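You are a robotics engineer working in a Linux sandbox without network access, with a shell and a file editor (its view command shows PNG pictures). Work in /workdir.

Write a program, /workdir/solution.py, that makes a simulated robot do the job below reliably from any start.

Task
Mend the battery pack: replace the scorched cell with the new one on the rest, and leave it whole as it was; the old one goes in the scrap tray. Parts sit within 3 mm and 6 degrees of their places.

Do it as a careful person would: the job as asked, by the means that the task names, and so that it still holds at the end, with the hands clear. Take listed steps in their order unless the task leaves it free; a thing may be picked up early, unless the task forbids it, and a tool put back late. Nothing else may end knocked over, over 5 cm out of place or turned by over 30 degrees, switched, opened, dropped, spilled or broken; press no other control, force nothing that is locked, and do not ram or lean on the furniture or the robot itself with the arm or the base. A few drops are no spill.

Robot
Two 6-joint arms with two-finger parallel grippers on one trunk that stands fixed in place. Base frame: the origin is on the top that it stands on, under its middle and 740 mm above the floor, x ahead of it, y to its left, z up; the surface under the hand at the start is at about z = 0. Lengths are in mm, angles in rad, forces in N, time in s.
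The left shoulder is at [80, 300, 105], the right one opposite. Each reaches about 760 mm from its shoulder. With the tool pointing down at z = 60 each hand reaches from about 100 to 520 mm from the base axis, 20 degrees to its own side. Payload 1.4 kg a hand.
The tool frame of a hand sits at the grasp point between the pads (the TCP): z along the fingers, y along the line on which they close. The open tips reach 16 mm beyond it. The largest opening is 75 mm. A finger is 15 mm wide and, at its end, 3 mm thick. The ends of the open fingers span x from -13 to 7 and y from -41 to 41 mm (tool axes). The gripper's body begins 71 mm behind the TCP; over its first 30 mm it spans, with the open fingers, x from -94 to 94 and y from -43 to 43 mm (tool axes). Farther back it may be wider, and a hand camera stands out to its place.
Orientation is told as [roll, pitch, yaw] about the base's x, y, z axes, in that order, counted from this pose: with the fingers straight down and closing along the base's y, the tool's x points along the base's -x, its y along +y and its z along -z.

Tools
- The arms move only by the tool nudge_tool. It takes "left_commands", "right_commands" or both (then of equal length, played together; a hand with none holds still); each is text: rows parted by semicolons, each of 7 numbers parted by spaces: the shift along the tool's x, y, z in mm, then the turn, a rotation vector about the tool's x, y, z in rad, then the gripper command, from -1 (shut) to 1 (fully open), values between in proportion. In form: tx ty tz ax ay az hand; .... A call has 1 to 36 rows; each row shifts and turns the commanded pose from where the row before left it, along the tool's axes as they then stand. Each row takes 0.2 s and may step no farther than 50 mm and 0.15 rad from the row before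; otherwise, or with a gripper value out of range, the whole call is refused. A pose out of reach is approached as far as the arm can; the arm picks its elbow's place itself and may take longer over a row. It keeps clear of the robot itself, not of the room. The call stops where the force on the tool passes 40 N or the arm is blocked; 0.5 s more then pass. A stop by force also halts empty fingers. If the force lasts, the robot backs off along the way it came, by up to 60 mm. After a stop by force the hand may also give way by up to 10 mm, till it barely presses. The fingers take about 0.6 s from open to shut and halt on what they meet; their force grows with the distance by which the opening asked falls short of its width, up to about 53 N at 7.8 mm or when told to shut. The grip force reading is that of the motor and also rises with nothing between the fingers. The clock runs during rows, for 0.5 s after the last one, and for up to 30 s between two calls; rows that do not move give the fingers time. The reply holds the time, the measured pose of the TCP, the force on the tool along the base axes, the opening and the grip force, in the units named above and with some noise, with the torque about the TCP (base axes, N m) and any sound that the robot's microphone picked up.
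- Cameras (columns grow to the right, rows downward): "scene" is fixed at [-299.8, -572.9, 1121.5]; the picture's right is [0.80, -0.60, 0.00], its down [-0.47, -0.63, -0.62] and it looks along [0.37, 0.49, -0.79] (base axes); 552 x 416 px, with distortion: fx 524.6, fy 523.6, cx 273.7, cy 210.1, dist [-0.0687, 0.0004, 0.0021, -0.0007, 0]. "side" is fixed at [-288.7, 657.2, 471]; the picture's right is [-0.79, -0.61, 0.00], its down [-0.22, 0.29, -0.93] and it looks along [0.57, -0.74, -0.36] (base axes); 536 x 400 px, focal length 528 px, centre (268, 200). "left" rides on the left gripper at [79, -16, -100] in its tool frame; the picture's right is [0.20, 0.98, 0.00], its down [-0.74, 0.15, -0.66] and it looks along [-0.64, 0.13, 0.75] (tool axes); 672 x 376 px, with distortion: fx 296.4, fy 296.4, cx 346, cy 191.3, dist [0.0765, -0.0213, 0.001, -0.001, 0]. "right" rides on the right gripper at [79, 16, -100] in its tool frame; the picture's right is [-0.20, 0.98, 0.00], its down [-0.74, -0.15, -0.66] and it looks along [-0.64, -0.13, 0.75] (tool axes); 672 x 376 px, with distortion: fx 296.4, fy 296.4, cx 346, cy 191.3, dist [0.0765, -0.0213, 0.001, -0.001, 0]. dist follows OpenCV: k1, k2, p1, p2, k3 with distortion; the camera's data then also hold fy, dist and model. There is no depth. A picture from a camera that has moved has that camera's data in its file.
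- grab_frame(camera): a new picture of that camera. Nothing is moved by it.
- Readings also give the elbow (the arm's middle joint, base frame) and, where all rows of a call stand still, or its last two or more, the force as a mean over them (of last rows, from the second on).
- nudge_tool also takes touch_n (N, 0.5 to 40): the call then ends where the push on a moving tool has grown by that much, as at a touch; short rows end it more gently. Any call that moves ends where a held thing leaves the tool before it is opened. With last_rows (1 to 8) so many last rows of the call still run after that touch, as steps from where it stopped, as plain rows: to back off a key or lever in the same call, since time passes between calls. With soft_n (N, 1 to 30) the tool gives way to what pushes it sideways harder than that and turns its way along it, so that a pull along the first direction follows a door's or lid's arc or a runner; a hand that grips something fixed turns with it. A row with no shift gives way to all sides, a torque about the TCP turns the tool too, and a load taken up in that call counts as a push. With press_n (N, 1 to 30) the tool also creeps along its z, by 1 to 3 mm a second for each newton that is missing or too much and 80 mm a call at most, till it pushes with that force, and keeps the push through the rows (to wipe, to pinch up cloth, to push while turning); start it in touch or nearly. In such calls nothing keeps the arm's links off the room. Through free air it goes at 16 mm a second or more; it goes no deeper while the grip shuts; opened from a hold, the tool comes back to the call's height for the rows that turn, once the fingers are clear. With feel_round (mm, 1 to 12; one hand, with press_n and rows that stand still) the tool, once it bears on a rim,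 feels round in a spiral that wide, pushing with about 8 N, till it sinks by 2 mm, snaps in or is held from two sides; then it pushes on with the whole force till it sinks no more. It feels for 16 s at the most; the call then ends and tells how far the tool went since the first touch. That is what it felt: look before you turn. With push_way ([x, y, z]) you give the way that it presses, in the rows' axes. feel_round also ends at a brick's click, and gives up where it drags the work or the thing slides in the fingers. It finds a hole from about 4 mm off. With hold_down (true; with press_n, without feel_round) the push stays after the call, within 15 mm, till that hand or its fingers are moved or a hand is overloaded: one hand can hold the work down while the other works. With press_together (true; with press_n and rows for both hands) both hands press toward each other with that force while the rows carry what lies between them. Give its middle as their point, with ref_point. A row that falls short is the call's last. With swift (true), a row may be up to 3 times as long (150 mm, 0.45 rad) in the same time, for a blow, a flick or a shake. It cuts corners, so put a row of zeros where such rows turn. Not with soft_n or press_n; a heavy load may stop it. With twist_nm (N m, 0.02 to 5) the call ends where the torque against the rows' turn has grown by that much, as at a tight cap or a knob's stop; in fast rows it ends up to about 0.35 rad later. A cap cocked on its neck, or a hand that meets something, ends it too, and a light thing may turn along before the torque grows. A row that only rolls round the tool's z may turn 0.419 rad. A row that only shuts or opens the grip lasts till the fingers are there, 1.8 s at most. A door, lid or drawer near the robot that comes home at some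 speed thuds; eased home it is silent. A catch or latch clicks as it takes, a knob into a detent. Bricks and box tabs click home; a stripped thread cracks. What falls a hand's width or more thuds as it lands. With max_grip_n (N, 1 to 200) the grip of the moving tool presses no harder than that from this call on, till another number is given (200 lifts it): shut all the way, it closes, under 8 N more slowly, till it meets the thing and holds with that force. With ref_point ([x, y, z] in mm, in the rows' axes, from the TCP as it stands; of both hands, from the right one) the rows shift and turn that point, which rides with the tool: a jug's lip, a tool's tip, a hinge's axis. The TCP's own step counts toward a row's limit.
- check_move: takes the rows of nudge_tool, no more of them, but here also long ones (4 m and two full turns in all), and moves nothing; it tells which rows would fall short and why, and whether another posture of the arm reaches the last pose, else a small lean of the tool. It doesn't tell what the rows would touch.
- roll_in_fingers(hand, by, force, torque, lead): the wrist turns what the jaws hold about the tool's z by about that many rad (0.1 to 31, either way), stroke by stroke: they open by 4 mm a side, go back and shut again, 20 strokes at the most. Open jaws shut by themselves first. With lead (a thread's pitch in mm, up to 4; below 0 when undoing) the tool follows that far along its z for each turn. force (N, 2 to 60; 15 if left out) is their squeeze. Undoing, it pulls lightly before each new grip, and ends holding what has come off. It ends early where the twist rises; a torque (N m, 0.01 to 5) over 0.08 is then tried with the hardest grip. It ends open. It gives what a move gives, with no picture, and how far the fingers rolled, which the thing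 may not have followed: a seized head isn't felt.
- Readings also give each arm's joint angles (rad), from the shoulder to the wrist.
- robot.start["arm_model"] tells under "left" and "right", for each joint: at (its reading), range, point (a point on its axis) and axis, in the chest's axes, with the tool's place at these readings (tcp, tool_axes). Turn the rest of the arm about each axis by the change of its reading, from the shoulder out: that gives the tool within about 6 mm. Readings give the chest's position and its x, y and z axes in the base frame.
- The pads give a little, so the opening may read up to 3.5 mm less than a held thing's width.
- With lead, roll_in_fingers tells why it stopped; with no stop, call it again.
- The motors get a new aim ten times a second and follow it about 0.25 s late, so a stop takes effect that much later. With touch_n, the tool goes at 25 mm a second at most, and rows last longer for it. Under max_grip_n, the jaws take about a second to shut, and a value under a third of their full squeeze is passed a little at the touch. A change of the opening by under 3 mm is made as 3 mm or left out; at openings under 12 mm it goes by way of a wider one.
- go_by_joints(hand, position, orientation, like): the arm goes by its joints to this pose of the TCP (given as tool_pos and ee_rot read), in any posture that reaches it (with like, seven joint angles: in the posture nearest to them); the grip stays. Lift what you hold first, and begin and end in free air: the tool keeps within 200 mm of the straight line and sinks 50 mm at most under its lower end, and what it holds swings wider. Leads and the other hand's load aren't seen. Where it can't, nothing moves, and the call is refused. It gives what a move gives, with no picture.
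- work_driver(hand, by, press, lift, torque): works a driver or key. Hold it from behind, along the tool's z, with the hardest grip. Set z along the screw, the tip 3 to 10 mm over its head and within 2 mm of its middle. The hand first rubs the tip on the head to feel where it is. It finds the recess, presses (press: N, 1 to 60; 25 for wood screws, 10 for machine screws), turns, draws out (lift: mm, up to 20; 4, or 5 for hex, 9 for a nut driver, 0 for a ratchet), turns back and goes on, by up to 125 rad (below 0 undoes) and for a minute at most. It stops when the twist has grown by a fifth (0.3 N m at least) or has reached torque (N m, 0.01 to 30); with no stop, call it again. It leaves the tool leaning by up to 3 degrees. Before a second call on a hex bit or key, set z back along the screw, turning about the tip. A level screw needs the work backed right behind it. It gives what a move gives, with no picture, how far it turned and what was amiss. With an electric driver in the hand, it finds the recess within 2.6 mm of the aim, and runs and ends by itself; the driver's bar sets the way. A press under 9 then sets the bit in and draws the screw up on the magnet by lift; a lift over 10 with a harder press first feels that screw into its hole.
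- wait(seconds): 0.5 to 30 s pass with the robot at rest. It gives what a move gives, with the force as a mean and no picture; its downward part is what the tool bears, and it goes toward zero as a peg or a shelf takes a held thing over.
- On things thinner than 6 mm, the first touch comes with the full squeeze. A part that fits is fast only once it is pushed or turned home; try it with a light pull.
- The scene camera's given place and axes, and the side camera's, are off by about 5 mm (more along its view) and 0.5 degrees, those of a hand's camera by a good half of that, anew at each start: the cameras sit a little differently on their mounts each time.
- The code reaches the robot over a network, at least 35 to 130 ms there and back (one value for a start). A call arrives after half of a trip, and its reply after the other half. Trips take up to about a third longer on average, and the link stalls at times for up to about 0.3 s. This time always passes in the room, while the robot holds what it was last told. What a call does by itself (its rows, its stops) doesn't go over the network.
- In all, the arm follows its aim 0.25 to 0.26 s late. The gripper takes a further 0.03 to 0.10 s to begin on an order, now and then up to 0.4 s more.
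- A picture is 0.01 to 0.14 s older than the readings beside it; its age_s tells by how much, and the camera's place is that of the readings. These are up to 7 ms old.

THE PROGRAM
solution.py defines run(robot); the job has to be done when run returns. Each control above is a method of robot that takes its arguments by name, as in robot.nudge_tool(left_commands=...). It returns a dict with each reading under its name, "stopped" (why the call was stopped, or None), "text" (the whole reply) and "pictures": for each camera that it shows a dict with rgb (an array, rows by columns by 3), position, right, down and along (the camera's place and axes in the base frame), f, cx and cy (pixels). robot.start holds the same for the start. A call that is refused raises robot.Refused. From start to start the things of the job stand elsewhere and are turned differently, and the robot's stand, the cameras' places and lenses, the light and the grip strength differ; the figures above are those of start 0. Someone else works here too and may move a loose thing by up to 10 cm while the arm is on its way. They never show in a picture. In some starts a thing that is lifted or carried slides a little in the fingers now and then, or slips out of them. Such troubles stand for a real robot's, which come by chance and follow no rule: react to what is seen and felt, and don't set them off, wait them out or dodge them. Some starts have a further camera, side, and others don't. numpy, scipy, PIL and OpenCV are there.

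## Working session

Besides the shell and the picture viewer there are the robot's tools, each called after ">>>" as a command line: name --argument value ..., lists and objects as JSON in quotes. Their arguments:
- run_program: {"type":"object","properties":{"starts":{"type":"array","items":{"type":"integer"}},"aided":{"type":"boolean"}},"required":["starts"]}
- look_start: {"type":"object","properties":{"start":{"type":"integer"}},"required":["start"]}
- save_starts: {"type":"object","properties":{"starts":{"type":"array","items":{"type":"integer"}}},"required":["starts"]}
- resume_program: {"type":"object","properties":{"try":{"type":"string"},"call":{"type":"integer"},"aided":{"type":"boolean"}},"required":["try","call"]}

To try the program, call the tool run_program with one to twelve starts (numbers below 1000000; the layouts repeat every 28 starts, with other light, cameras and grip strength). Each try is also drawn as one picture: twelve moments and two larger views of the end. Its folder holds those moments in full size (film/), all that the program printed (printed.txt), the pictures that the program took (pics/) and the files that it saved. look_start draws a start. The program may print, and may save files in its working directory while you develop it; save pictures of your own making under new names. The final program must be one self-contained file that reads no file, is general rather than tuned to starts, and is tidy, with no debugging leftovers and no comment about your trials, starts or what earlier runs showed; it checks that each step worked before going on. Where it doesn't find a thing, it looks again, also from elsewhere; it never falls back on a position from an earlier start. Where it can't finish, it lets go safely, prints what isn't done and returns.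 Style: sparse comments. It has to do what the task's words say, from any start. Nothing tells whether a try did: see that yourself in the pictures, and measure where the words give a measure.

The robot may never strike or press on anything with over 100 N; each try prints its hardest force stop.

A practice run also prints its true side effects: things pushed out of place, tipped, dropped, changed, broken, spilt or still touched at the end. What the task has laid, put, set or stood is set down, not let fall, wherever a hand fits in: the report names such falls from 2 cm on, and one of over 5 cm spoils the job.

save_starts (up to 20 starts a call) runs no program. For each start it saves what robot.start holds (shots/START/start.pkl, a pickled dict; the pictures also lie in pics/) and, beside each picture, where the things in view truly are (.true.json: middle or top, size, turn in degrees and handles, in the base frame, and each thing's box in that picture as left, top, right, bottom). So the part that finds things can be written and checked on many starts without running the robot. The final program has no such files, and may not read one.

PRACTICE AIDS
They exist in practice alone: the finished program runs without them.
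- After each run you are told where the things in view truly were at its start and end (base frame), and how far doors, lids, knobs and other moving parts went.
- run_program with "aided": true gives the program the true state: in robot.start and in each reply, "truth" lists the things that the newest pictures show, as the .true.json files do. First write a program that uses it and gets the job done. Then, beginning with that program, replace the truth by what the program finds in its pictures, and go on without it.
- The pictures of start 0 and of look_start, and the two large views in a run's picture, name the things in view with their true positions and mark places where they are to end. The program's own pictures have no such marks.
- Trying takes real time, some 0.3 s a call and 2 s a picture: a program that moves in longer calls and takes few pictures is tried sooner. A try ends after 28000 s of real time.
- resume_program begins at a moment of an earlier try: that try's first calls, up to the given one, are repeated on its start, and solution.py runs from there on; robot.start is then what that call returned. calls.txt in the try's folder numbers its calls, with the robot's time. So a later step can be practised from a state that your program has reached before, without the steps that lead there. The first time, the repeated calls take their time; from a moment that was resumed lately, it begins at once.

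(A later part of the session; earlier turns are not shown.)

View /workdir/v/a.png

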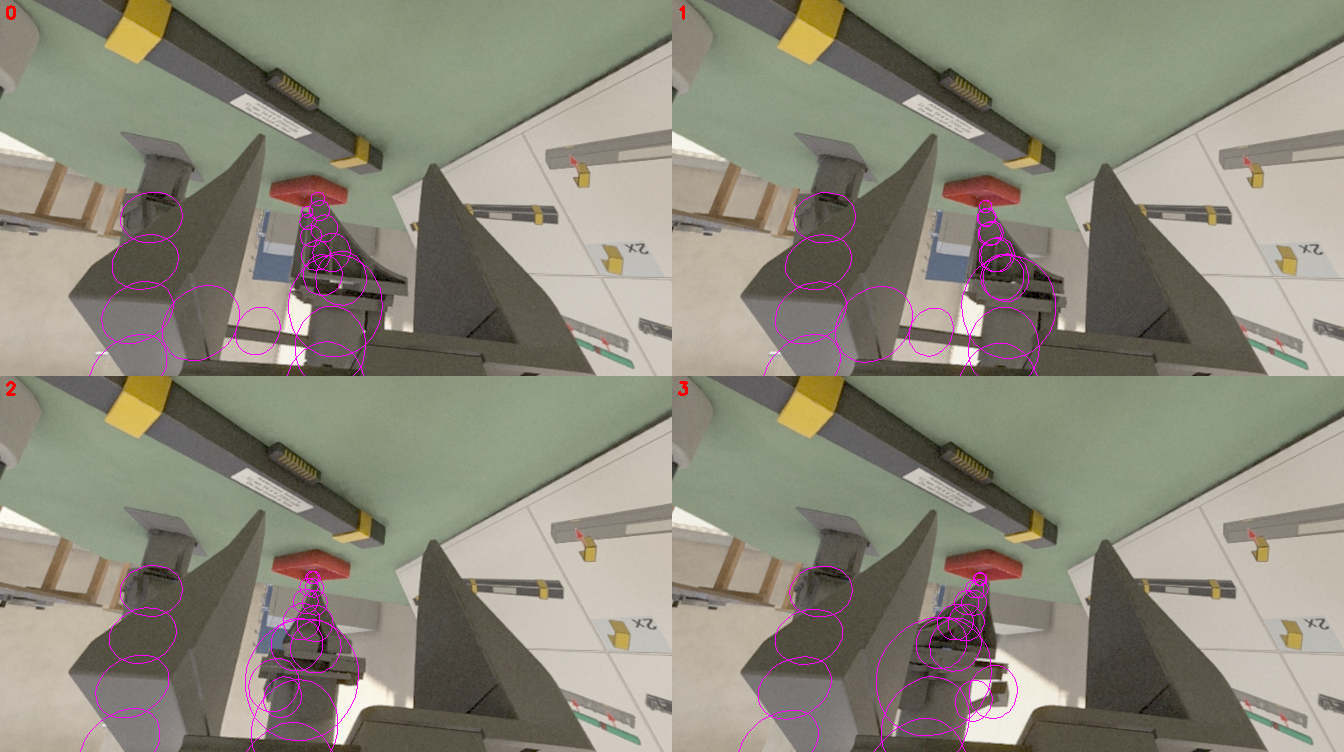

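```bash
cd /workdir; ls; ls dev; cat dev/kin.py
```

```text
dev
pics
runs
shots
solution.py
start0
truth.txt
v
e1.py
e10.py
e11.py
e12.py
e13.py
e2.py
e3.py
e4.py
e5.py
e6.py
e7.py
e8.py
e9.py
exp.py
id1.py
id2.py
id3.py
k1.py
kin.py
lib0.py
mont.py
pics.py
plot.py
sph.py
t1.pkl
t1.py
t2.pkl
t2.py
t3.py
t4.py
truth.py
vis0.py
import numpy as np, cv2, pickle, time
from scipy.spatial.transform import Rotation as Rot
R0=np.diag([-1.,1.,-1.])
RT=np.array([[0,0,1.],[0,1,0],[-1,0,0]])
SIDE={'left':1,'right':-1}
def rx(a): c,s=np.cos(a),np.sin(a); return np.array([[1,0,0],[0,c,-s],[0,s,c]])
def ry(a): c,s=np.cos(a),np.sin(a); return np.array([[c,0,s],[0,1,0],[-s,0,c]])
def rz(a): c,s=np.cos(a),np.sin(a); return np.array([[c,-s,0],[s,c,0],[0,0,1]])
def rexp(v): return cv2.Rodrigues(np.asarray(v,float))[0]
def rlog(R): return Rot.from_matrix(R).as_rotvec()
def rpy2R(r): return rz(r[2])@ry(r[1])@rx(r[0])@R0
def R2rpy(R): return Rot.from_matrix(R@R0.T).as_euler('xyz')
def wrap(a): return (a+np.pi)%(2*np.pi)-np.pi
def pose(r,h): return np.array(r[h+'_tool_pos'],float), rpy2R(r[h+'_ee_rot'])
def canon(h,q):
    s=SIDE[h]; return np.array([-s*q[0],q[1],q[3]-np.pi/2,q[4],s*(q[5]-np.pi/2),-s*q[6]])
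def fk(h,a,full=False):
    R1=rz(a[0]); p1=np.array([60,300.*SIDE[h],105]); p2=p1+R1@[20,0,0]
    R2=R1@ry(a[1]); p3=p2+R2@[0,0,264]
    R3=R2@ry(a[2]); p4=p3+R3@[245,0,60]
    R4=R3@ry(a[3]); p5=p4+R4@[74,0,0]
    R5=R4@rz(a[4]); R6=R5@rx(a[5])
    p=p5+R6@[166.3,0,-44]; R=R6@RT
    if not full: return p,R
    P=np.array([p1,p2,p3,p4,p5,p5]); A=np.array([[0,0,1],R1[:,1],R1[:,1],R1[:,1],R4[:,2],R5[:,0]])
    J=np.vstack([np.cross(A,p-P).T,A.T])
    return p,R,P,A,J
def ik(h,p,R):
    w=p-R@[44,0,166.3]-[60,300.*SIDE[h],105]
    a1=np.arctan2(w[1],w[0])
    M=rz(-a1)@R@RT.T
    a5=np.arcsin(np.clip(M[1,0],-1,1)); pit=np.arctan2(-M[2,0],M[0,0]); a6=np.arctan2(-M[1,2],M[1,1])
    x=np.hypot(w[0],w[1])-20-74*np.cos(pit); z=w[2]+74*np.sin(pit)
    L1,L2=264,np.hypot(245,60); d=np.hypot(x,z)
    c=(L1*L1+d*d-L2*L2)/(2*L1*d)
    if abs(c)>1: return None
    a2=np.arctan2(x,z)-np.arccos(c)
    a3=np.arctan2(-(z-L1*np.cos(a2)),x-L1*np.sin(a2))+np.arctan2(60,245)-a2
    return np.array([a1,a2,a3,wrap(pit-a2-a3),a5,a6])
def rows_to(p,R,p1,R1,g,step=40,astep=0.12,n=None):
    rv=rlog(R.T@R1)
    if n is None: n=max(1,int(np.ceil(max(np.linalg.norm(p1-p)/step,np.linalg.norm(rv)/astep))))
    out=[];Rc=R
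    for i in range(n):
        out.append(list(Rc.T@(p1-p)/n)+list(rv/n)+[g])
        Rc=Rc@rexp(rv/n)
    return out
def txt(rows): return '; '.join(' '.join('%.5f'%v for v in r) for r in rows)
```

```bash
cd /workdir; cat dev/exp.py; cat dev/sph.py; cat dev/truth.py; cat truth.txt | head -120
```

```text
def T_of(R,p):
    T=np.eye(4);T[:3,:3]=R;T[:3,3]=p;return T
def inv(T): return T_of(T[:3,:3].T,-T[:3,:3].T@T[:3,3])
def app(T,P): return np.asarray(P)@T[:3,:3].T+T[:3,3]
def twist(x): return T_of(rexp(x[3:]),x[:3])
def flat(x,y,yaw,z=0): return T_of(rz(yaw),[x,y,z])
np.set_printoptions(precision=1,suppress=True,linewidth=200)
CAL={'right':(np.radians([0.6,0.71,-0.54,-2.96,0.25,1.13]),np.r_[-8.55,-2.61,-1.29,np.radians([.63,-1.39,-.7])]),
     'left':(np.radians([-0.21,0.47,-0.24,2.63,2.6,5.96]),np.r_[7.8,-5.8,-3.4,np.radians([-.06,-.23,-.66])])}
DB=np.array([7,22,19,18,21,14])*1e-3; CE=np.array([0,-5,0,-2,0,0])*1e-3
LOG=[]
class Arm:
    def __init__(s,robot,h):
        s.robot=robot;s.h=h;s.r=robot.start;s.c=pose(s.r,h);s.g=np.clip(s.r[h+'_gripper_width']/37.5-1,-1,1)
        Bc=flat(217,-20,0); s.B=Bc@twist(CAL[h][1])@inv(Bc); s.off=CAL[h][0]
    def a(s): return (ik(s.h,*pose(s.r,s.h))+canon(s.h,s.r[s.h+'_joint angles']))/2
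    def T(s,a=None):
        p,R=fk(s.h,(s.a() if a is None else a)+s.off); return s.B@T_of(R,p)
    def ik(s,T):
        T=inv(s.B)@T; return ik(s.h,T[:3,3],T[:3,:3])-s.off
    def send(s,As,still=1,tag='',**kw):
        rows=[]
        for a in As:
            p1,R1=fk(s.h,a); rows+=rows_to(*s.c,p1,R1,s.g); s.c=p1,R1
        s.r=s.robot.nudge_tool(**{s.h+'_commands':txt(rows+[[0]*6+[s.g]]*still)},**kw)
        s.show(tag)
    def show(s,tag):
        r=s.r;h=s.h;LOG.append(dict(h=h,r=r,cmd=s.c,g=s.g,tag=tag))
        if tag or r['stopped'] or 'out of reach' in r['text']: print(len(LOG),h,tag,'t',r['t'],r['stopped'],'tcp',s.T()[:3,3],'cmd-read',s.c[0]-pose(r,h)[0],'F',r[h+'_force'],'w',r[h+'_gripper_width'],r[h+'_grasp_force'],[l for l in r['text'].split('\n') if not l.startswith(('left_','right_','chest','t:')) and 'joints allow' not in l])
    def grip(s,w,tag='grip',**kw):
        s.g=np.clip(w/37.5-1,-1,1); s.send([],4,tag,**kw)
    def goto(s,T,tol=1.0,n=8,step=25,tag='goto'):
        at=s.ik(T); T0=s.T(); a=s.a()
        k=max(1,int(np.ceil(max(np.linalg.norm(T[:3,3]-T0[:3,3])/step,np.linalg.norm(rlog(T0[:3,:3].T@T[:3,:3]))/.1))))
        rv=rlog(T0[:3,:3].T@T[:3,:3]); As=[]
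        for i in range(1,k+1):
            b=s.ik(T_of(T0[:3,:3]@rexp(rv*i/k),T0[:3,3]+(T[:3,3]-T0[:3,3])*i/k)); As.append(b+CE+DB*np.clip((b-a)/.003,-1,1)*.85); a=b
        s.send(As)
        extra=np.zeros(6)
        for it in range(n):
            e=at-s.a(); d=s.T()[:3,3]-T[:3,3]
            if np.linalg.norm(d)<tol and abs(e).max()<.012: break
            mv=abs(e)>np.array([2,2,2,3,3,4])*1e-3; a=s.a()
            s.send([np.where(mv,at+np.sign(e)*(DB*.85+extra),a)+CE])
            e2=at-s.a(); extra=np.where(mv&(np.sign(e2)==np.sign(e))&(abs(e2)>.5*abs(e)),extra+.003,0)
        s.show(tag+' it%d'%it if n else tag)
    def shift(s,d,n=1,tag='shift',**kw):
        p,R=s.c; s.send([ik(s.h,p+np.array(d)*i/n,R) for i in range(1,n+1)],2,tag,**kw)
    def pic(s,cam=None,tag=''):
        cam=cam or s.h
        g=s.robot.grab_frame(camera=cam);LOG.append(dict(pic=g['pictures'][cam],cam=cam,tag=tag,r=s.r,truth=g.get('truth')))
        if g.get('truth'): print('   truth',[(t['name'],t['centre'],t['yaw'],t.get('tilt'),t.get('foot_top_z')) for t in g['truth'] if 'centre' in t and any(w in t['name'] for w in('cell','clip','batt'))])
def tool(p,yaw,pitch=0,roll=0): return T_of(rpy2R([roll,pitch,yaw]),p)
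def look(p,yaw,pitch,d): 
    T=tool(p,yaw,pitch); return T@T_of(np.eye(3),[-5,0,-d])
def save(): pickle.dump(LOG,open('log.pkl','wb'))
K=np.array([80,80,80,10,10,10.])
def push(s,F,a=None,n=4,tag='push',**kw):
    a=s.a() if a is None else a
    J=fk(s.h,a,True)[4]; d=J[:3].T@np.array(F)/1000/K
    c0=ik(s.h,*s.c); c1=a+CE+d+DB*np.clip(d/.02,-1,1)*.5
    s.send([c0+(c1-c0)*i/n for i in range(1,n+1)],2,'%s %s da %s'%(tag,F,np.round((s.a()-a)*1000)),**kw)
Arm.push=push

def lean(P,x,z,yaw,ang,tip=0): return P@T_of(ry(ang)@rpy2R([0,0,yaw]),[x,0,z])@T_of(np.eye(3),[0,0,-tip])
def resume(run,arms,t=1e9):
    log=pickle.load(open('/workdir/runs/%s/log.pkl'%run,'rb'))
    for A in arms:
        for e in log:
            if e.get('h')==A.h and e['r']['t']<=t+.01: A.c=e['cmd']; A.g=e.get('g',A.g)
        LOG.append(dict(h=A.h,r=A.r,cmd=A.c,g=A.g,tag=''))
def near(h,p,yaw,pitch,D,roll=0):
    s=-SIDE[h]; o=np.array([79,16*s,-100])+D*np.array([-.37,-.076*s,.926])
    return tool(p,yaw,pitch,roll)@T_of(np.eye(3),-o)
from kin import *
def hand_spheres(w,s):
    g=w/2
    S=[(x,sg*(g+y),z,r) for sg in (-1,1) for x,y,z,r in [(-3,1,11,7),(-6,3,-1,10),(-13,5,-18,13),(-23,7,-40,18),(-35,9,-62,24)]]
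    S+=[(-44,0,-88,50),(-44,0,-128,36),(79,-16*s,-112,30),(30,-8*s,-118,20)]
    return np.array(S,float)
def spheres(h,a,w):
    p,R,P,A,J=fk(h,a,True);S=hand_spheres(w,SIDE[h]);C=S[:,:3]@R.T+p
    L=[(P[4],40),(P[3],42)]+[(P[3]+(P[2]-P[3])*t,38) for t in (.2,.4,.6,.8)]+[(P[2],48)]+[(P[2]+(P[1]-P[2])*t,38) for t in (.25,.5,.75,1)]
    return np.vstack([np.c_[C,S[:,3]],[np.r_[c,r] for c,r in L]])
import json,glob,pickle
def truth(s):
    d={}
    for f in sorted(glob.glob(f'/workdir/shots/{s}/pics/*.true.json')):
        for t in json.load(open(f))['things']:
            if 'centre' in t and not any(abs(t['centre'][0]-u['centre'][0])+abs(t['centre'][1]-u['centre'][1])<3 for u in d.get(t['name'],[])): d.setdefault(t['name'],[]).append(t)
    return d
def start(s): return pickle.load(open(f'/workdir/shots/{s}/start.pkl','rb'))
0
    battery lid [128.0, 0.0, 15.0] [296.0, 34.0, 19.0] -81.0 0
    battery shell [135.0, 2.0, 8.0] [296.0, 47.0, 16.0] -81.0 0
    cell [338.0, 193.0, 9.0] [65.0, 18.0, 18.0] 94.0 0
    leaflet [517.0, 4.0, 133.0] [420.0, 193.0, 265.0] -93.0 0
    lid clip [112.0, 103.0, 15.0] [18.0, 41.0, 26.0] -81.0 0
    lid clip [145.0, -102.0, 15.0] [18.0, 41.0, 26.0] -81.0 0
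    rest [270.0, 260.0, 7.0] [80.0, 50.0, 14.0] -90.0 0
    scrap tray [300.0, -164.0, 14.0] [120.0, 90.0, 28.0] -54.0 0
    other: ['blue keycap', 'green keycap', 'keycap board', 'purple keycap', 'red keycap', 'switch plate', 'yellow keycap']
1
    battery lid [217.0, -20.0, 15.0] [296.0, 34.0, 19.0] -35.0 0
    battery shell [221.0, -15.0, 8.0] [296.0, 47.0, 16.0] -35.0 0
    cell [72.0, 129.0, 9.0] [65.0, 18.0, 18.0] 25.0 0
    leaflet [523.0, -34.0, 133.0] [420.0, 193.0, 265.0] -89.0 0
    lid clip [132.0, 39.0, 15.0] [18.0, 41.0, 26.0] -35.0 0
    lid clip [303.0, -79.0, 15.0] [18.0, 41.0, 26.0] -35.0 0
    rest [270.0, 260.0, 7.0] [80.0, 50.0, 14.0] -90.0 0
    scrap tray [286.0, -288.0, 14.0] [120.0, 90.0, 28.0] -125.0 0
    other: ['blue keycap', 'keycap board', 'orange keycap', 'purple keycap', 'red keycap', 'switch plate', 'thumb nut']
2
    battery lid [362.0, -137.0, 15.0] [296.0, 34.0, 19.0] -58.0 0
    battery shell [368.0, -134.0, 8.0] [296.0, 47.0, 16.0] -58.0 0
    cell [323.0, 219.0, 9.0] [65.0, 18.0, 18.0] 2.0 0
    leaflet [592.0, -139.0, 133.0] [420.0, 193.0, 265.0] -89.0 0
    lid clip [308.0, -48.0, 15.0] [18.0, 41.0, 26.0] -58.0 0
    lid clip [417.0, -226.0, 15.0] [18.0, 41.0, 26.0] -58.0 0
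    rest [320.0, 110.0, 7.0] [80.0, 50.0, 14.0] -90.0 0
    scrap tray [391.0, -379.0, 14.0] [120.0, 90.0, 28.0] -93.0 0
    other: ['blue keycap', 'keycap board', 'orange keycap', 'purple keycap', 'red keycap', 'switch plate', 'thumb nut']
3
    battery lid [250.0, -128.0, 15.0] [296.0, 34.0, 19.0] -3.0 0
    battery shell [251.0, -122.0, 8.0] [296.0, 47.0, 16.0] -3.0 0
    cell [179.0, 66.0, 9.0] [65.0, 18.0, 18.0] -69.0 0
    leaflet [483.0, 53.0, 133.0] [420.0, 193.0, 265.0] -44.0 0
    lid clip [146.0, -122.0, 15.0] [18.0, 41.0, 26.0] -3.0 0
    lid clip [354.0, -134.0, 15.0] [18.0, 41.0, 26.0] -3.0 0
    rest [78.0, 92.0, 7.0] [80.0, 50.0, 14.0] -45.0 0
    scrap tray [494.0, -271.0, 14.0] [120.0, 90.0, 28.0] -65.0 0
    other: []
4
    battery lid [298.0, -147.0, 15.0] [296.0, 34.0, 19.0] -73.0 0
    battery shell [304.0, -145.0, 8.0] [296.0, 47.0, 16.0] -73.0 0
    cell [433.0, 94.0, 9.0] [65.0, 18.0, 18.0] 151.0 0
    leaflet [586.0, -301.0, 133.0] [420.0, 193.0, 265.0] -102.0 0
    lid clip [267.0, -48.0, 15.0] [18.0, 41.0, 26.0] -73.0 0
    lid clip [329.0, -246.0, 15.0] [18.0, 41.0, 26.0] -73.0 0
    scrap tray [333.0, -389.0, 14.0] [120.0, 90.0, 28.0] 152.0 0
    other: ['blue keycap', 'green keycap', 'keycap board', 'orange keycap', 'purple keycap', 'red keycap', 'switch plate', 'thumb nut']
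5
    battery lid [377.0, 233.0, 15.0] [296.0, 34.0, 19.0] -178.0 0
    battery shell [377.0, 227.0, 8.0] [296.0, 47.0, 16.0] -178.0 0
    cell [561.0, 416.0, 9.0] [65.0, 18.0, 18.0] -73.0 0
    leaflet [509.0, 11.0, 133.0] [420.0, 193.0, 265.0] -133.0 0
    lid clip [273.0, 230.0, 15.0] [18.0, 41.0, 26.0] -178.0 0
    lid clip [481.0, 236.0, 15.0] [18.0, 41.0, 26.0] -178.0 0
    rest [516.0, 346.0, 7.0] [80.0, 50.0, 14.0] -135.0 0
    scrap tray [218.0, 37.0, 14.0] [120.0, 90.0, 28.0] -98.0 0
    other: ['orange keycap', 'red keycap']
6
    battery lid [243.0, -195.0, 15.0] [296.0, 34.0, 19.0] -87.0 0
    battery shell [250.0, -195.0, 8.0] [296.0, 47.0, 16.0] -87.0 0
    cell [236.0, 154.0, 9.0] [65.0, 18.0, 18.0] -81.0 0
    leaflet [591.0, -34.0, 133.0] [420.0, 193.0, 265.0] -89.0 0
    lid clip [237.0, -91.0, 15.0] [18.0, 41.0, 26.0] -87.0 0
    lid clip [249.0, -299.0, 15.0] [18.0, 41.0, 26.0] -87.0 0
    rest [320.0, 210.0, 7.0] [80.0, 50.0, 14.0] -90.0 0
    scrap tray [369.0, -66.0, 14.0] [120.0, 90.0, 28.0] 4.0 0
    other: ['keycap board', 'orange keycap', 'switch plate']
7
    battery lid [374.0, 204.0, 15.0] [296.0, 34.0, 19.0] -173.0 0
    battery shell [374.0, 198.0, 8.0] [296.0, 47.0, 16.0] -173.0 0
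    cell [617.0, 374.0, 9.0] [65.0, 18.0, 18.0] -77.0 4
    leaflet [533.0, -3.0, 133.0] [420.0, 193.0, 265.0] -138.0 0
    lid clip [270.0, 192.0, 15.0] [18.0, 41.0, 26.0] -173.0 0
    lid clip [477.0, 216.0, 15.0] [18.0, 41.0, 26.0] -173.0 0
    rest [516.0, 346.0, 7.0] [80.0, 50.0, 14.0] -135.0 0
    scrap tray [152.0, 39.0, 14.0] [120.0, 90.0, 28.0] 167.0 0
    other: ['red keycap']
8
    battery lid [460.0, 37.0, 15.0] [296.0, 34.0, 19.0] -89.0 0
    battery shell [467.0, 37.0, 8.0] [296.0, 47.0, 16.0] -89.0 0
    cell [435.0, 239.0, 9.0] [65.0, 18.0, 18.0] 60.0 0
    lid clip [459.0, 141.0, 15.0] [18.0, 41.0, 26.0] -89.0 0
    lid clip [462.0, -67.0, 15.0] [18.0, 41.0, 26.0] -89.0 0
    rest [370.0, 160.0, 7.0] [80.0, 50.0, 14.0] -90.0 0
    scrap tray [357.0, -220.0, 14.0] [120.0, 90.0, 28.0] 33.0 0
    other: ['blue keycap', 'green keycap', 'keycap board', 'orange keycap', 'purple keycap', 'red keycap', 'switch plate', 'thumb nut']
9
    battery lid [353.0, -54.0, 15.0] [296.0, 34.0, 19.0] -47.0 0
    battery shell [358.0, -49.0, 8.0] [296.0, 47.0, 16.0] -47.0 0
    cell [166.0, -139.0, 9.0] [65.0, 18.0, 18.0] -74.0 0
    leaflet [499.0, 37.0, 133.0] [420.0, 193.0, 265.0] -46.0 0
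    lid clip [283.0, 23.0, 15.0] [18.0, 41.0, 26.0] -47.0 0
    lid clip [424.0, -130.0, 15.0] [18.0, 41.0, 26.0] -47.0 0
    rest [78.0, 92.0, 7.0] [80.0, 50.0, 14.0] -45.0 0
    scrap tray [278.0, -229.0, 14.0] [120.0, 90.0, 28.0] -83.0 0
    other: ['switch plate']
10
    battery lid [302.0, -134.0, 15.0] [296.0, 34.0, 19.0] -119.0 0
    battery shell [308.0, -137.0, 8.0] [296.0, 47.0, 16.0] -119.0 0
    cell [324.0, 131.0, 9.0] [65.0, 18.0, 18.0] -133.0 69
    leaflet [584.0, -147.0, 133.0] [420.0, 193.0, 265.0] -81.0 0
    lid clip [252.0, -225.0, 15.0] [18.0, 41.0, 26.0] -119.0 0
    lid clip [352.0, -43.0, 15.0] [18.0, 41.0, 26.0] -119.0 0
    rest [226.0, 154.0, 7.0] [80.0, 50.0, 14.0] -124.0 0
    scrap tray [325.0, -386.0, 14.0] [120.0, 90.0, 28.0] -90.0 0
    other: ['keycap board', 'keypad case', 'orange keycap', 'purple keycap', 'switch plate', 'thumb nut']
11
    battery lid [409.0, 172.0, 15.0] [296.0, 34.0, 19.0] -66.0 0
    battery shell [415.0, 174.0, 8.0] [296.0, 47.0, 16.0] -66.0 0
    cell [189.0, 244.0, 9.0] [65.0, 18.0, 18.0] 92.0 0
    leaflet [629.0, 238.0, 133.0] [420.0, 193.0, 265.0] -90.0 0
    lid clip [366.0, 266.0, 15.0] [18.0, 41.0, 26.0] -66.0 0
    lid clip [452.0, 77.0, 15.0] [18.0, 41.0, 26.0] -66.0 0
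    rest [370.0, 460.0, 7.0] [80.0, 50.0, 14.0] -90.0 0
    scrap tray [454.0, -89.0, 14.0] [120.0, 90.0, 28.0] -103.0 0
    other: ['orange keycap']
12
    battery lid [411.0, -14.0, 15.0] [296.0, 34.0, 19.0] -119.0 0
```

```bash
cd /workdir; cat dev/vis0.py; cat dev/t4.py
```

```text
from kin import *
from scipy import ndimage
def T_of(R,p):
    T=np.eye(4);T[:3,:3]=R;T[:3,3]=p;return T
def inv(T): return T_of(T[:3,:3].T,-T[:3,:3].T@T[:3,3])
def app(T,P): return np.asarray(P)@T[:3,:3].T+T[:3,3]
def twist(x): return T_of(rexp(x[3:]),x[:3])
def flat(x,y,yaw,z=0): return T_of(rz(yaw),[x,y,z])
TABLE,DARK,YELLOW,WHITE,GREEN,RED,UNKNOWN=range(7)
COL=np.array([[90,125,90],[55,52,58],[215,165,45],[200,195,190],[50,160,115],[170,45,45],[0,0,0]],float)
COL=np.vstack([COL,COL*0.5])
class View:
    def __init__(s,pic):
        s.rgb=pic['rgb']; s.h,s.w=s.rgb.shape[:2]
        s.f=np.array([pic['f'],pic.get('fy',pic['f'])]); s.c=np.array([pic['cx'],pic['cy']])-0.5
        s.dist=np.array(pic.get('dist',np.zeros(5)),float)
        U,_,V=np.linalg.svd(np.array([pic['right'],pic['down'],pic['along']]).T)
        s.T=T_of(U@V,pic['position'])
        im=cv2.GaussianBlur(s.rgb.astype(np.float32),(0,0),0.7)
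        r,g,b=im[::4,::4].reshape(-1,3).T
        m=(g>1.12*r)&(g>1.12*b)&(g>35)
        s.gain=COL[0]/np.median(np.c_[r,g,b][m],0) if m.sum()>200 else np.ones(3)
        s.im=(im*s.gain).astype(np.float32)
        s.mask=np.zeros((s.h,s.w),bool)
    def project(s,Pc):
        z=np.maximum(Pc[...,2],1e-3); x=Pc[...,0]/z; y=Pc[...,1]/z
        r2=np.minimum(x*x+y*y,2.2); k1,k2,p1,p2,k3=s.dist
        k=1+r2*(k1+r2*(k2+r2*k3))
        return np.stack([x*k+2*p1*x*y+p2*(r2+2*x*x),y*k+p1*(r2+2*y*y)+2*p2*x*y],-1)*s.f+s.c
    def rays(s,uv):
        uv=np.asarray(uv,float); d=np.concatenate([(uv-s.c)/s.f,np.ones(uv.shape[:-1]+(1,))],-1)
        for _ in range(6): d[...,:2]+=(uv-s.project(d))/s.f*0.95
        return d
    def sample(s,uv,im=None):
        im=s.im if im is None else im
        sh=uv.shape[:-1]; uv=uv.reshape(-1,1,2).astype(np.float32)
        out=np.concatenate([cv2.remap(im,uv[i:i+30000],None,cv2.INTER_LINEAR,borderMode=cv2.BORDER_REPLICATE) for i in range(0,len(uv),30000)])
        return out.reshape(sh+im.shape[2:])
    def inside(s,uv,m=3): return (uv[...,0]>m)&(uv[...,0]<s.w-1-m)&(uv[...,1]>m)&(uv[...,1]<s.h-1-m)
def box(x0,x1,y0,y1,z0,z1,mat): return ('box',np.array([x0,y0,z0],float),np.array([x1,y1,z1],float),mat)
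def cast(prims,o,d):
    """prims: list of (T_cam_body^-1, prim)"""
    best=np.full(len(d),np.inf); idx=np.full(len(d),-1); top=np.ones(len(d),bool)
    for i,(Ti,pr) in enumerate(prims):
        oo=Ti[:3,3]; dd=d@Ti[:3,:3].T; dd=np.where(abs(dd)<1e-9,1e-9,dd)
        t0=(pr[1]-oo)/dd;t1=(pr[2]-oo)/dd
        tn=np.minimum(t0,t1).max(1);tf=np.maximum(t0,t1).min(1)
        hit=(tn<=tf)&(tn>0)&(tn<best); best[hit]=tn[hit]; idx[hit]=i; top[hit]=np.minimum(t0,t1).argmax(1)[hit]==2
    return idx,best,top
def edge_points(pr,step=3):
    lo,hi=pr[1],pr[2];P=[];D=[];K=[]
    for a in range(3):
        L=hi[a]-lo[a]
        if L<3: continue
        n=max(2,int(L/step)) if L<100 else int(L/step/2); t=lo[a]+1.2+(L-2.4)*(np.arange(n)+.5)/n
        b,c=(a+1)%3,(a+2)%3
        for ib in (0,1):
            for ic in (0,1):
                if hi[2]-lo[2]<0.5 and ((b==2 and ib==0) or (c==2 and ic==0)): continue
                p=np.zeros((n,3));p[:,a]=t;p[:,b]=(lo,hi)[ib][b];p[:,c]=(lo,hi)[ic][c]
                P.append(p);D.append(np.tile(np.eye(3)[a],(n,1)));K.append(np.tile([a,ib,ic],(n,1)))
    return np.vstack(P),np.vstack(D),np.vstack(K)
def edges(v,Tc,bodies,step=3):
    prims=[(inv(inv(Tc)@T),pr) for T,m in bodies for pr in m]; owner=[i for i,(T,m) in enumerate(bodies) for pr in m]
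    mats=np.array([pr[-1] for _,pr in prims]+[TABLE])
    P=[];Pc=[];Dc=[];I=[];K=[]
    for i,(Ti,pr) in enumerate(prims):
        p,d,k=edge_points(pr,step);T=inv(Ti);P.append(p);Pc.append(app(T,p));Dc.append(d@T[:3,:3].T);I+=[i]*len(p);K.append(k)
    P,Pc,Dc,K=map(np.vstack,(P,Pc,Dc,K));I=np.array(I)
    uv=v.project(Pc); t=v.project(Pc+0.1*Dc)-uv; t/=np.linalg.norm(t,axis=1,keepdims=True)+1e-12
    n=t[:,::-1]*[1,-1]
    ok=v.inside(uv)&(Pc[:,2]>15)
    ok[ok]&=~v.mask[uv[ok,1].astype(int),uv[ok,0].astype(int)]
    P,Pc,uv,n,I,K=P[ok],Pc[ok],uv[ok],n[ok],I[ok],K[ok]
    hit=[cast(prims,None,v.rays(uv+k*n)) for k in (-1.8,-0.15,0.15,1.8)]
    m=[mats[h[0]]+7*~h[2] for h in hit]
    own=((hit[1][0]==I)&(abs(hit[1][1]-Pc[:,2])<1.5))|((hit[2][0]==I)&(abs(hit[2][1]-Pc[:,2])<1.5))
    ok=own&(m[1]!=m[2])&(m[0]==m[1])&(m[2]==m[3])&(m[1]%7!=UNKNOWN)&(m[2]%7!=UNKNOWN)&((m[1]%7!=DARK)|(m[2]%7!=DARK))&(app(Tc,Pc)[:,2]>4)
    return dict(P=P[ok],uv=uv[ok],n=n[ok],body=np.array(owner)[I[ok]],a=m[1][ok],b=m[2][ok],prim=I[ok],K=K[ok])
def measure(v,E,L):
    s=np.arange(-L-2,L+2.01,0.5)
    prof=np.sqrt(np.maximum(v.sample(E['uv'][:,None]+s[None,:,None]*E['n'][:,None]),0))
    e=np.sqrt(COL[E['b']])-np.sqrt(COL[E['a']]); en=np.linalg.norm(e,axis=1); e=e/en[:,None]
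    D=prof[:,4:]-prof[:,:-4]; sc=np.einsum('nsk,nk->ns',D,e); s=s[2:-2]
    cos=sc/(np.linalg.norm(D,axis=2)+1e-6)
    w=np.minimum(sc,0.8*en[:,None])*np.clip((cos-0.5)/0.3,0,1)*np.exp(-0.5*(s/L)**2)
    peak=np.zeros_like(sc,bool); peak[:,1:-1]=(sc[:,1:-1]>=sc[:,:-2])&(sc[:,1:-1]>sc[:,2:])
    w=w*peak; k=np.clip(w.argmax(1),1,len(s)-2); i=np.arange(len(k))
    a,b,c=sc[i,k-1],sc[i,k],sc[i,k+1]
    off=s[k]+0.5*np.clip(0.5*(a-c)/np.minimum(a-2*b+c,-1e-6),-1,1)
    return off,w[i,k]>0.15*en
def draw(v,Tc,bodies,sc=2,E=None):
    im=cv2.resize(v.rgb,None,fx=sc,fy=sc,interpolation=cv2.INTER_CUBIC)
    E=edges(v,Tc,bodies) if E is None else E
    for u in E['uv']: cv2.circle(im,tuple(np.round(((u+.5)*sc-.5)*8).astype(int)),8,(255,0,255),-1,cv2.LINE_AA,3)
    return im
def fit_cam(v,Tc,bodies,Ls=(25,15,8,4,2.5,2),sig=(15,.1)):
    T0=Tc.copy(); W=np.r_[[1/sig[0]]*3,[1/sig[1]]*3]; x=np.zeros(6)
    for L in Ls:
        Tc=T0@twist(x);E=edges(v,Tc,bodies)
        if len(E['uv'])<10: return Tc,E,0,None
        off,ok=measure(v,E,L)
        Pw=np.array([app(bodies[b][0],p) for b,p in zip(E['body'],E['P'])])[ok]
        tgt=(E['uv']+off[:,None]*E['n'])[ok];n=E['n'][ok]
        f=lambda x:((v.project(app(inv(T0@twist(x)),Pw))-tgt)*n).sum(1)
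        for it in range(6):
            r=f(x);J=np.array([(f(x+d)-r)/d.sum() for d in np.diag([1e-2]*3+[1e-4]*3)]).T
            c=max(0.4,L*0.5*0.7**it); w=1/(1+(r/c)**2)/max(c,1)**2
            H=J.T@(J*w[:,None])+np.diag(W**2)
            x=x-np.linalg.solve(H,J.T@(w*r)+W**2*x)
    r=f(x);E['ok']=ok;E['r']=r;E['tgt']=tgt
    return T0@twist(x),E,(abs(r)<1).sum()/len(ok),H
def clip_model(): return [box(-9,9,-20.5,20.5,25,28,YELLOW),box(-9,9,-20.5,-17.5,2,28,YELLOW),box(-9,9,17.5,20.5,2,28,YELLOW)]
def pack_bodies(T):
    return [(T,[box(-148,148,-17,17,0,25,DARK),box(-35,35,-12.3,12.3,25,25.1,WHITE),box(-23,23,17,30,0,9.5,UNKNOWN)]),(T@flat(104,0,0),clip_model()),(T@flat(-104,0,0),clip_model())]
def finger_mask(v,h):
    m=np.zeros((v.h,v.w),np.uint8)
    P=[np.array([[262,158],[275,180],[288,330],[335,320],[345,340],[465,335],[440,250],[415,150],[425,128],[480,195],[570,235],[615,290],[560,376],[80,376],[130,290],[215,215]])]
    if h=='left': P=[np.c_[692-P[0][:,0],P[0][:,1]]]
    cv2.fillPoly(m,P,1); v.mask=cv2.dilate(m,np.ones((9,9),np.uint8))>0
import sys; sys.path.insert(0,'dev')
from vis0 import *
from scipy.optimize import least_squares
np.set_printoptions(precision=2,suppress=True,linewidth=220)
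out=pickle.load(open(sys.argv[1] if len(sys.argv)>1 else 'dev/t2.pkl','rb'))
log=pickle.load(open('runs/004_start1/log.pkl','rb'))
for h in ('right','left'):
  D=[o for o in out if o[0]==h]
  L=[e for e in log[1:] if e['h']==h]
  A=[ik(h,*pose(e['r'],h)) for e in L]; S=[np.sign(A[i+1]-A[i]) for i in range(24)]
  M=inv(T_of(*pose(D[0][1],h)[::-1]))@D[0][3]
  def grav(a):
    p,R,P,Ax,J=fk(h,a,True); com=[P[0],(P[1]+P[2])/2,(P[2]+P[3])/2,(P[3]+P[4])/2,P[4],(P[4]+p)/2]; ms=[0,1.2,0.9,.4,.35,.6]
    return np.array([sum(np.cross(com[k]-P[j],[0,0,-9.81*ms[k]])@Ax[j] for k in range(j,6))/1000 for j in range(6)])
  G=[grav(a) for a in A[1:25]]
  for name,use in (('offs+mount',[1,1,0,0,0,0]),('+base',[1,1,1,0,0,0]),('+grav',[1,1,1,1,0,0]),('+backlash',[1,1,1,0,1,0]),('+grav+backlash',[1,1,1,1,1,0]),('+gain',[1,1,1,1,1,1])):
    sig=np.r_[[.05]*6,[3]*3,[.005]*3,[3]*3,[.01]*3,[.02]*6,[.02]*6,[.03]*6]*np.repeat(use,6)
    def res(z,raw=False):
        x=z*sig;o=[]
        for i,d in enumerate(D):
            a=A[i+1]; a=a+x[:6]+x[18:24]*G[i]-x[24:30]*S[i]+x[30:36]*(a-[0,.3,0,1.2,0,0])
            p,R=fk(h,a); Bc=flat(217,-20,0); Tc=Bc@twist(x[12:18])@inv(Bc)@T_of(R,p)@M@twist(x[6:12])
            e=inv(d[2])@Tc; e=np.r_[e[:3,3],rlog(e[:3,:3])]
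            if raw: e=inv(d[2]@inv(M))@Tc@inv(M); o.append(np.r_[e[:3,3],57*rlog(e[:3,:3])]); continue
            C=np.linalg.inv(d[5])+np.diag([.3]*3+[.002]*3)**2
            o.append(np.linalg.solve(np.linalg.cholesky(C),e))
        return np.array(o) if raw else np.r_[np.concatenate(o),z]
    s=least_squares(res,np.zeros(36),loss='soft_l1',f_scale=2);x=s.x*sig
    print(h,name,round(s.cost),'med',np.median(abs(res(s.x,True)),0));print('   off',x[:6]*57,'mount',x[6:9],x[9:12]*57,'base',x[12:15],x[15:18]*57);print('   grav',x[18:24]*1e3,'bl',x[24:30]*1e3,'gain',x[30:]*100)
```

```bash
cd /workdir; cat truth.txt | grep -v "shell\|clip\|other" | tail -n +72; cat dev/pics.py; cat dev/mont.py; ls runs; ls shots/1 shots/1/pics
```

```text
    battery lid [411.0, -14.0, 15.0] [296.0, 34.0, 19.0] -119.0 0
    cell [518.0, 329.0, 9.0] [65.0, 18.0, 18.0] -139.0 0
    leaflet [635.0, -27.0, 133.0] [420.0, 193.0, 265.0] -92.0 0
    rest [370.0, 260.0, 7.0] [80.0, 50.0, 14.0] -90.0 0
    scrap tray [388.0, -283.0, 14.0] [120.0, 90.0, 28.0] -65.0 0
13
    battery lid [372.0, 209.0, 15.0] [296.0, 34.0, 19.0] -170.0 0
    cell [440.0, 405.0, 9.0] [65.0, 18.0, 18.0] -48.0 0
    leaflet [520.0, 2.0, 133.0] [420.0, 193.0, 265.0] -140.0 0
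    rest [516.0, 346.0, 7.0] [80.0, 50.0, 14.0] -135.0 0
    scrap tray [152.0, 71.0, 14.0] [120.0, 90.0, 28.0] -87.0 0
14
    battery lid [278.0, -110.0, 15.0] [296.0, 34.0, 19.0] -13.0 0
    cell [150.0, 136.0, 9.0] [65.0, 18.0, 18.0] 162.0 0
    leaflet [454.0, 53.0, 133.0] [420.0, 193.0, 265.0] -42.0 0
    rest [78.0, 92.0, 7.0] [80.0, 50.0, 14.0] -45.0 0
    scrap tray [473.0, -271.0, 14.0] [120.0, 90.0, 28.0] -24.0 0
15
    battery lid [270.0, -229.0, 15.0] [296.0, 34.0, 19.0] -114.0 0
    cell [279.0, -13.0, 9.0] [65.0, 18.0, 18.0] 153.0 0
    leaflet [548.0, -220.0, 133.0] [420.0, 193.0, 265.0] -89.0 0
    leaflet [634.0, 620.0, 133.0] [420.0, 193.0, 265.0] -90.0 0
    rest [370.0, 60.0, 7.0] [80.0, 50.0, 14.0] -90.0 0
    scrap tray [354.0, -490.0, 14.0] [120.0, 90.0, 28.0] -106.0 0
16
    battery lid [424.0, -178.0, 15.0] [296.0, 34.0, 19.0] -113.0 0
    cell [296.0, -38.0, 9.0] [65.0, 18.0, 18.0] 8.0 0
    scrap tray [211.0, -339.0, 14.0] [120.0, 90.0, 28.0] 111.0 0
17
    battery lid [276.0, -155.0, 15.0] [296.0, 34.0, 19.0] -94.0 0
    cell [305.0, 143.0, 9.0] [65.0, 18.0, 18.0] -160.0 0
    leaflet [588.0, -308.0, 133.0] [420.0, 193.0, 265.0] -104.0 0
    rest [370.0, 60.0, 7.0] [80.0, 50.0, 14.0] -90.0 0
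    scrap tray [286.0, -439.0, 14.0] [120.0, 90.0, 28.0] -115.0 0
18
    battery lid [328.0, -127.0, 15.0] [296.0, 34.0, 19.0] -143.0 0
    cell [426.0, 155.0, 9.0] [65.0, 18.0, 18.0] -25.0 0
    leaflet [634.0, -190.0, 133.0] [420.0, 193.0, 265.0] -90.0 0
    rest [370.0, 60.0, 7.0] [80.0, 50.0, 14.0] -90.0 0
    scrap tray [353.0, -374.0, 14.0] [120.0, 90.0, 28.0] 31.0 0
19
    battery lid [300.0, 162.0, 15.0] [296.0, 34.0, 19.0] -79.0 0
    cell [358.0, 389.0, 9.0] [65.0, 18.0, 18.0] 51.0 0
    leaflet [545.0, 10.0, 133.0] [420.0, 193.0, 265.0] -134.0 0
    rest [516.0, 346.0, 7.0] [80.0, 50.0, 14.0] -135.0 0
    scrap tray [172.0, 12.0, 14.0] [120.0, 90.0, 28.0] -155.0 0
20
    battery lid [475.0, 85.0, 15.0] [296.0, 34.0, 19.0] -91.0 0
    cell [253.0, 189.0, 12.0] [65.0, 18.0, 18.0] 0.0 7
    rest [290.0, 152.0, 7.0] [80.0, 50.0, 14.0] -109.0 0
    scrap tray [236.0, -136.0, 14.0] [120.0, 90.0, 28.0] -137.0 0
21
    battery lid [377.0, 64.0, 15.0] [296.0, 34.0, 19.0] 174.0 0
    cell [653.0, -138.0, 9.0] [65.0, 18.0, 18.0] -141.0 0
    leaflet [558.0, -295.0, 133.0] [420.0, 193.0, 265.0] 179.0 0
    scrap tray [350.0, -98.0, 14.0] [120.0, 90.0, 28.0] 155.0 0
22
    battery lid [234.0, -312.0, 15.0] [296.0, 34.0, 19.0] -111.0 0
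    cell [436.0, -311.0, 9.0] [65.0, 18.0, 18.0] -63.0 0
    scrap tray [405.0, -453.0, 14.0] [120.0, 90.0, 28.0] -178.0 0
23
    battery lid [298.0, -54.0, 15.0] [296.0, 34.0, 19.0] -157.0 0
    cell [409.0, 142.0, 15.0] [65.0, 18.0, 18.0] 110.0 0
    leaflet [592.0, -186.0, 133.0] [420.0, 193.0, 265.0] -91.0 0
    rest [397.0, 107.0, 7.0] [80.0, 50.0, 14.0] -69.0 0
    scrap tray [250.0, -239.0, 14.0] [120.0, 90.0, 28.0] 1.0 0
24
    battery lid [162.0, -79.0, 15.0] [296.0, 34.0, 19.0] -80.0 0
    cell [360.0, -63.0, 9.0] [65.0, 18.0, 18.0] 176.0 0
    leaflet [525.0, -211.0, 133.0] [420.0, 193.0, 265.0] -86.0 0
    leaflet [584.0, 670.0, 133.0] [420.0, 193.0, 265.0] -90.0 0
    rest [320.0, 110.0, 7.0] [80.0, 50.0, 14.0] -90.0 0
    scrap tray [306.0, -298.0, 14.0] [120.0, 90.0, 28.0] 95.0 0
25
    battery lid [194.0, -80.0, 15.0] [296.0, 34.0, 19.0] -52.0 0
    cell [288.0, 212.0, 9.0] [65.0, 18.0, 18.0] 111.0 0
    rest [370.0, 160.0, 7.0] [80.0, 50.0, 14.0] -90.0 0
    scrap tray [397.0, -297.0, 14.0] [120.0, 90.0, 28.0] -80.0 0
26
    battery lid [183.0, -33.0, 15.0] [296.0, 34.0, 19.0] -60.0 0
    cell [508.0, 320.0, 9.0] [65.0, 18.0, 18.0] -29.0 0
    leaflet [585.0, -40.0, 133.0] [420.0, 193.0, 265.0] -103.0 0
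    rest [370.0, 260.0, 7.0] [80.0, 50.0, 14.0] -90.0 0
    scrap tray [369.0, -202.0, 14.0] [120.0, 90.0, 28.0] 103.0 0
27
    battery lid [419.0, -124.0, 15.0] [296.0, 34.0, 19.0] -93.0 0
    cell [366.0, 144.0, 9.0] [65.0, 18.0, 18.0] -49.0 0
    leaflet [610.0, -89.0, 133.0] [420.0, 193.0, 265.0] -95.0 0
    rest [370.0, 260.0, 7.0] [80.0, 50.0, 14.0] -90.0 0
    scrap tray [239.0, -152.0, 14.0] [120.0, 90.0, 28.0] -121.0 0
import sys,glob,pickle; sys.path.insert(0,'dev')
from mont import *
run=sorted(glob.glob('runs/*'))[-1] if len(sys.argv)<2 or sys.argv[1]=='-' else glob.glob('runs/'+sys.argv[1]+'*')[0]
log=pickle.load(open(run+'/log.pkl','rb'))
P=[e for e in log if 'pic' in e]
idx=eval(sys.argv[2]) if len(sys.argv)>2 else range(len(P))
idx=[i for i in idx if i<len(P)]
cols=int(sys.argv[3]) if len(sys.argv)>3 else 3; sc=float(sys.argv[4]) if len(sys.argv)>4 else 1
crop=eval(sys.argv[5]) if len(sys.argv)>5 else (0,999,0,999)
g=lambda im:(255*(im/255.)**0.5).astype(np.uint8)
mont([g(P[i]['pic']['rgb'][crop[0]:crop[1],crop[2]:crop[3]]) for i in idx],'v/a.png',cols,sc,labels=['%d %s %s'%(i,P[i]['cam'],P[i]['tag']) for i in idx]); print(run,len(P))
import cv2,numpy as np
def mont(ims,path,cols=3,scale=1,rgb=True,labels=None):
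    ims=[(im[:,:,::-1] if rgb else im).copy() for im in ims]
    H=max(i.shape[0] for i in ims);W=max(i.shape[1] for i in ims)
    ims=[cv2.copyMakeBorder(i,0,H-i.shape[0],0,W-i.shape[1],0) for i in ims]
    if scale!=1: ims=[cv2.resize(i,None,fx=scale,fy=scale,interpolation=cv2.INTER_CUBIC if scale>1 else cv2.INTER_AREA) for i in ims]
    for k,i in enumerate(ims): cv2.putText(i,str(labels[k] if labels else k),(5,18),0,0.55,(0,0,255),2)
    while len(ims)%cols: ims.append(ims[0]*0)
    cv2.imwrite(path,np.vstack([np.hstack(ims[i:i+cols]) for i in range(0,len(ims),cols)]))
003_start3
004_start1
005_start1
006_start1
007_start1
008_start1
009_start1
010_start1
011_start1
012_start1
013_start1
014_start1
015_start1
016_start1
017_start1
018_start1
019_start1
020_start1
021_start1
shots/1:
pics
start.pkl

shots/1/pics:
000_left.json
000_left.png
000_left.true.json
000_right.json
000_right.png
000_right.true.json
000_scene.json
000_scene.png
000_scene.true.json
000_side.json
000_side.png
000_side.true.json
```

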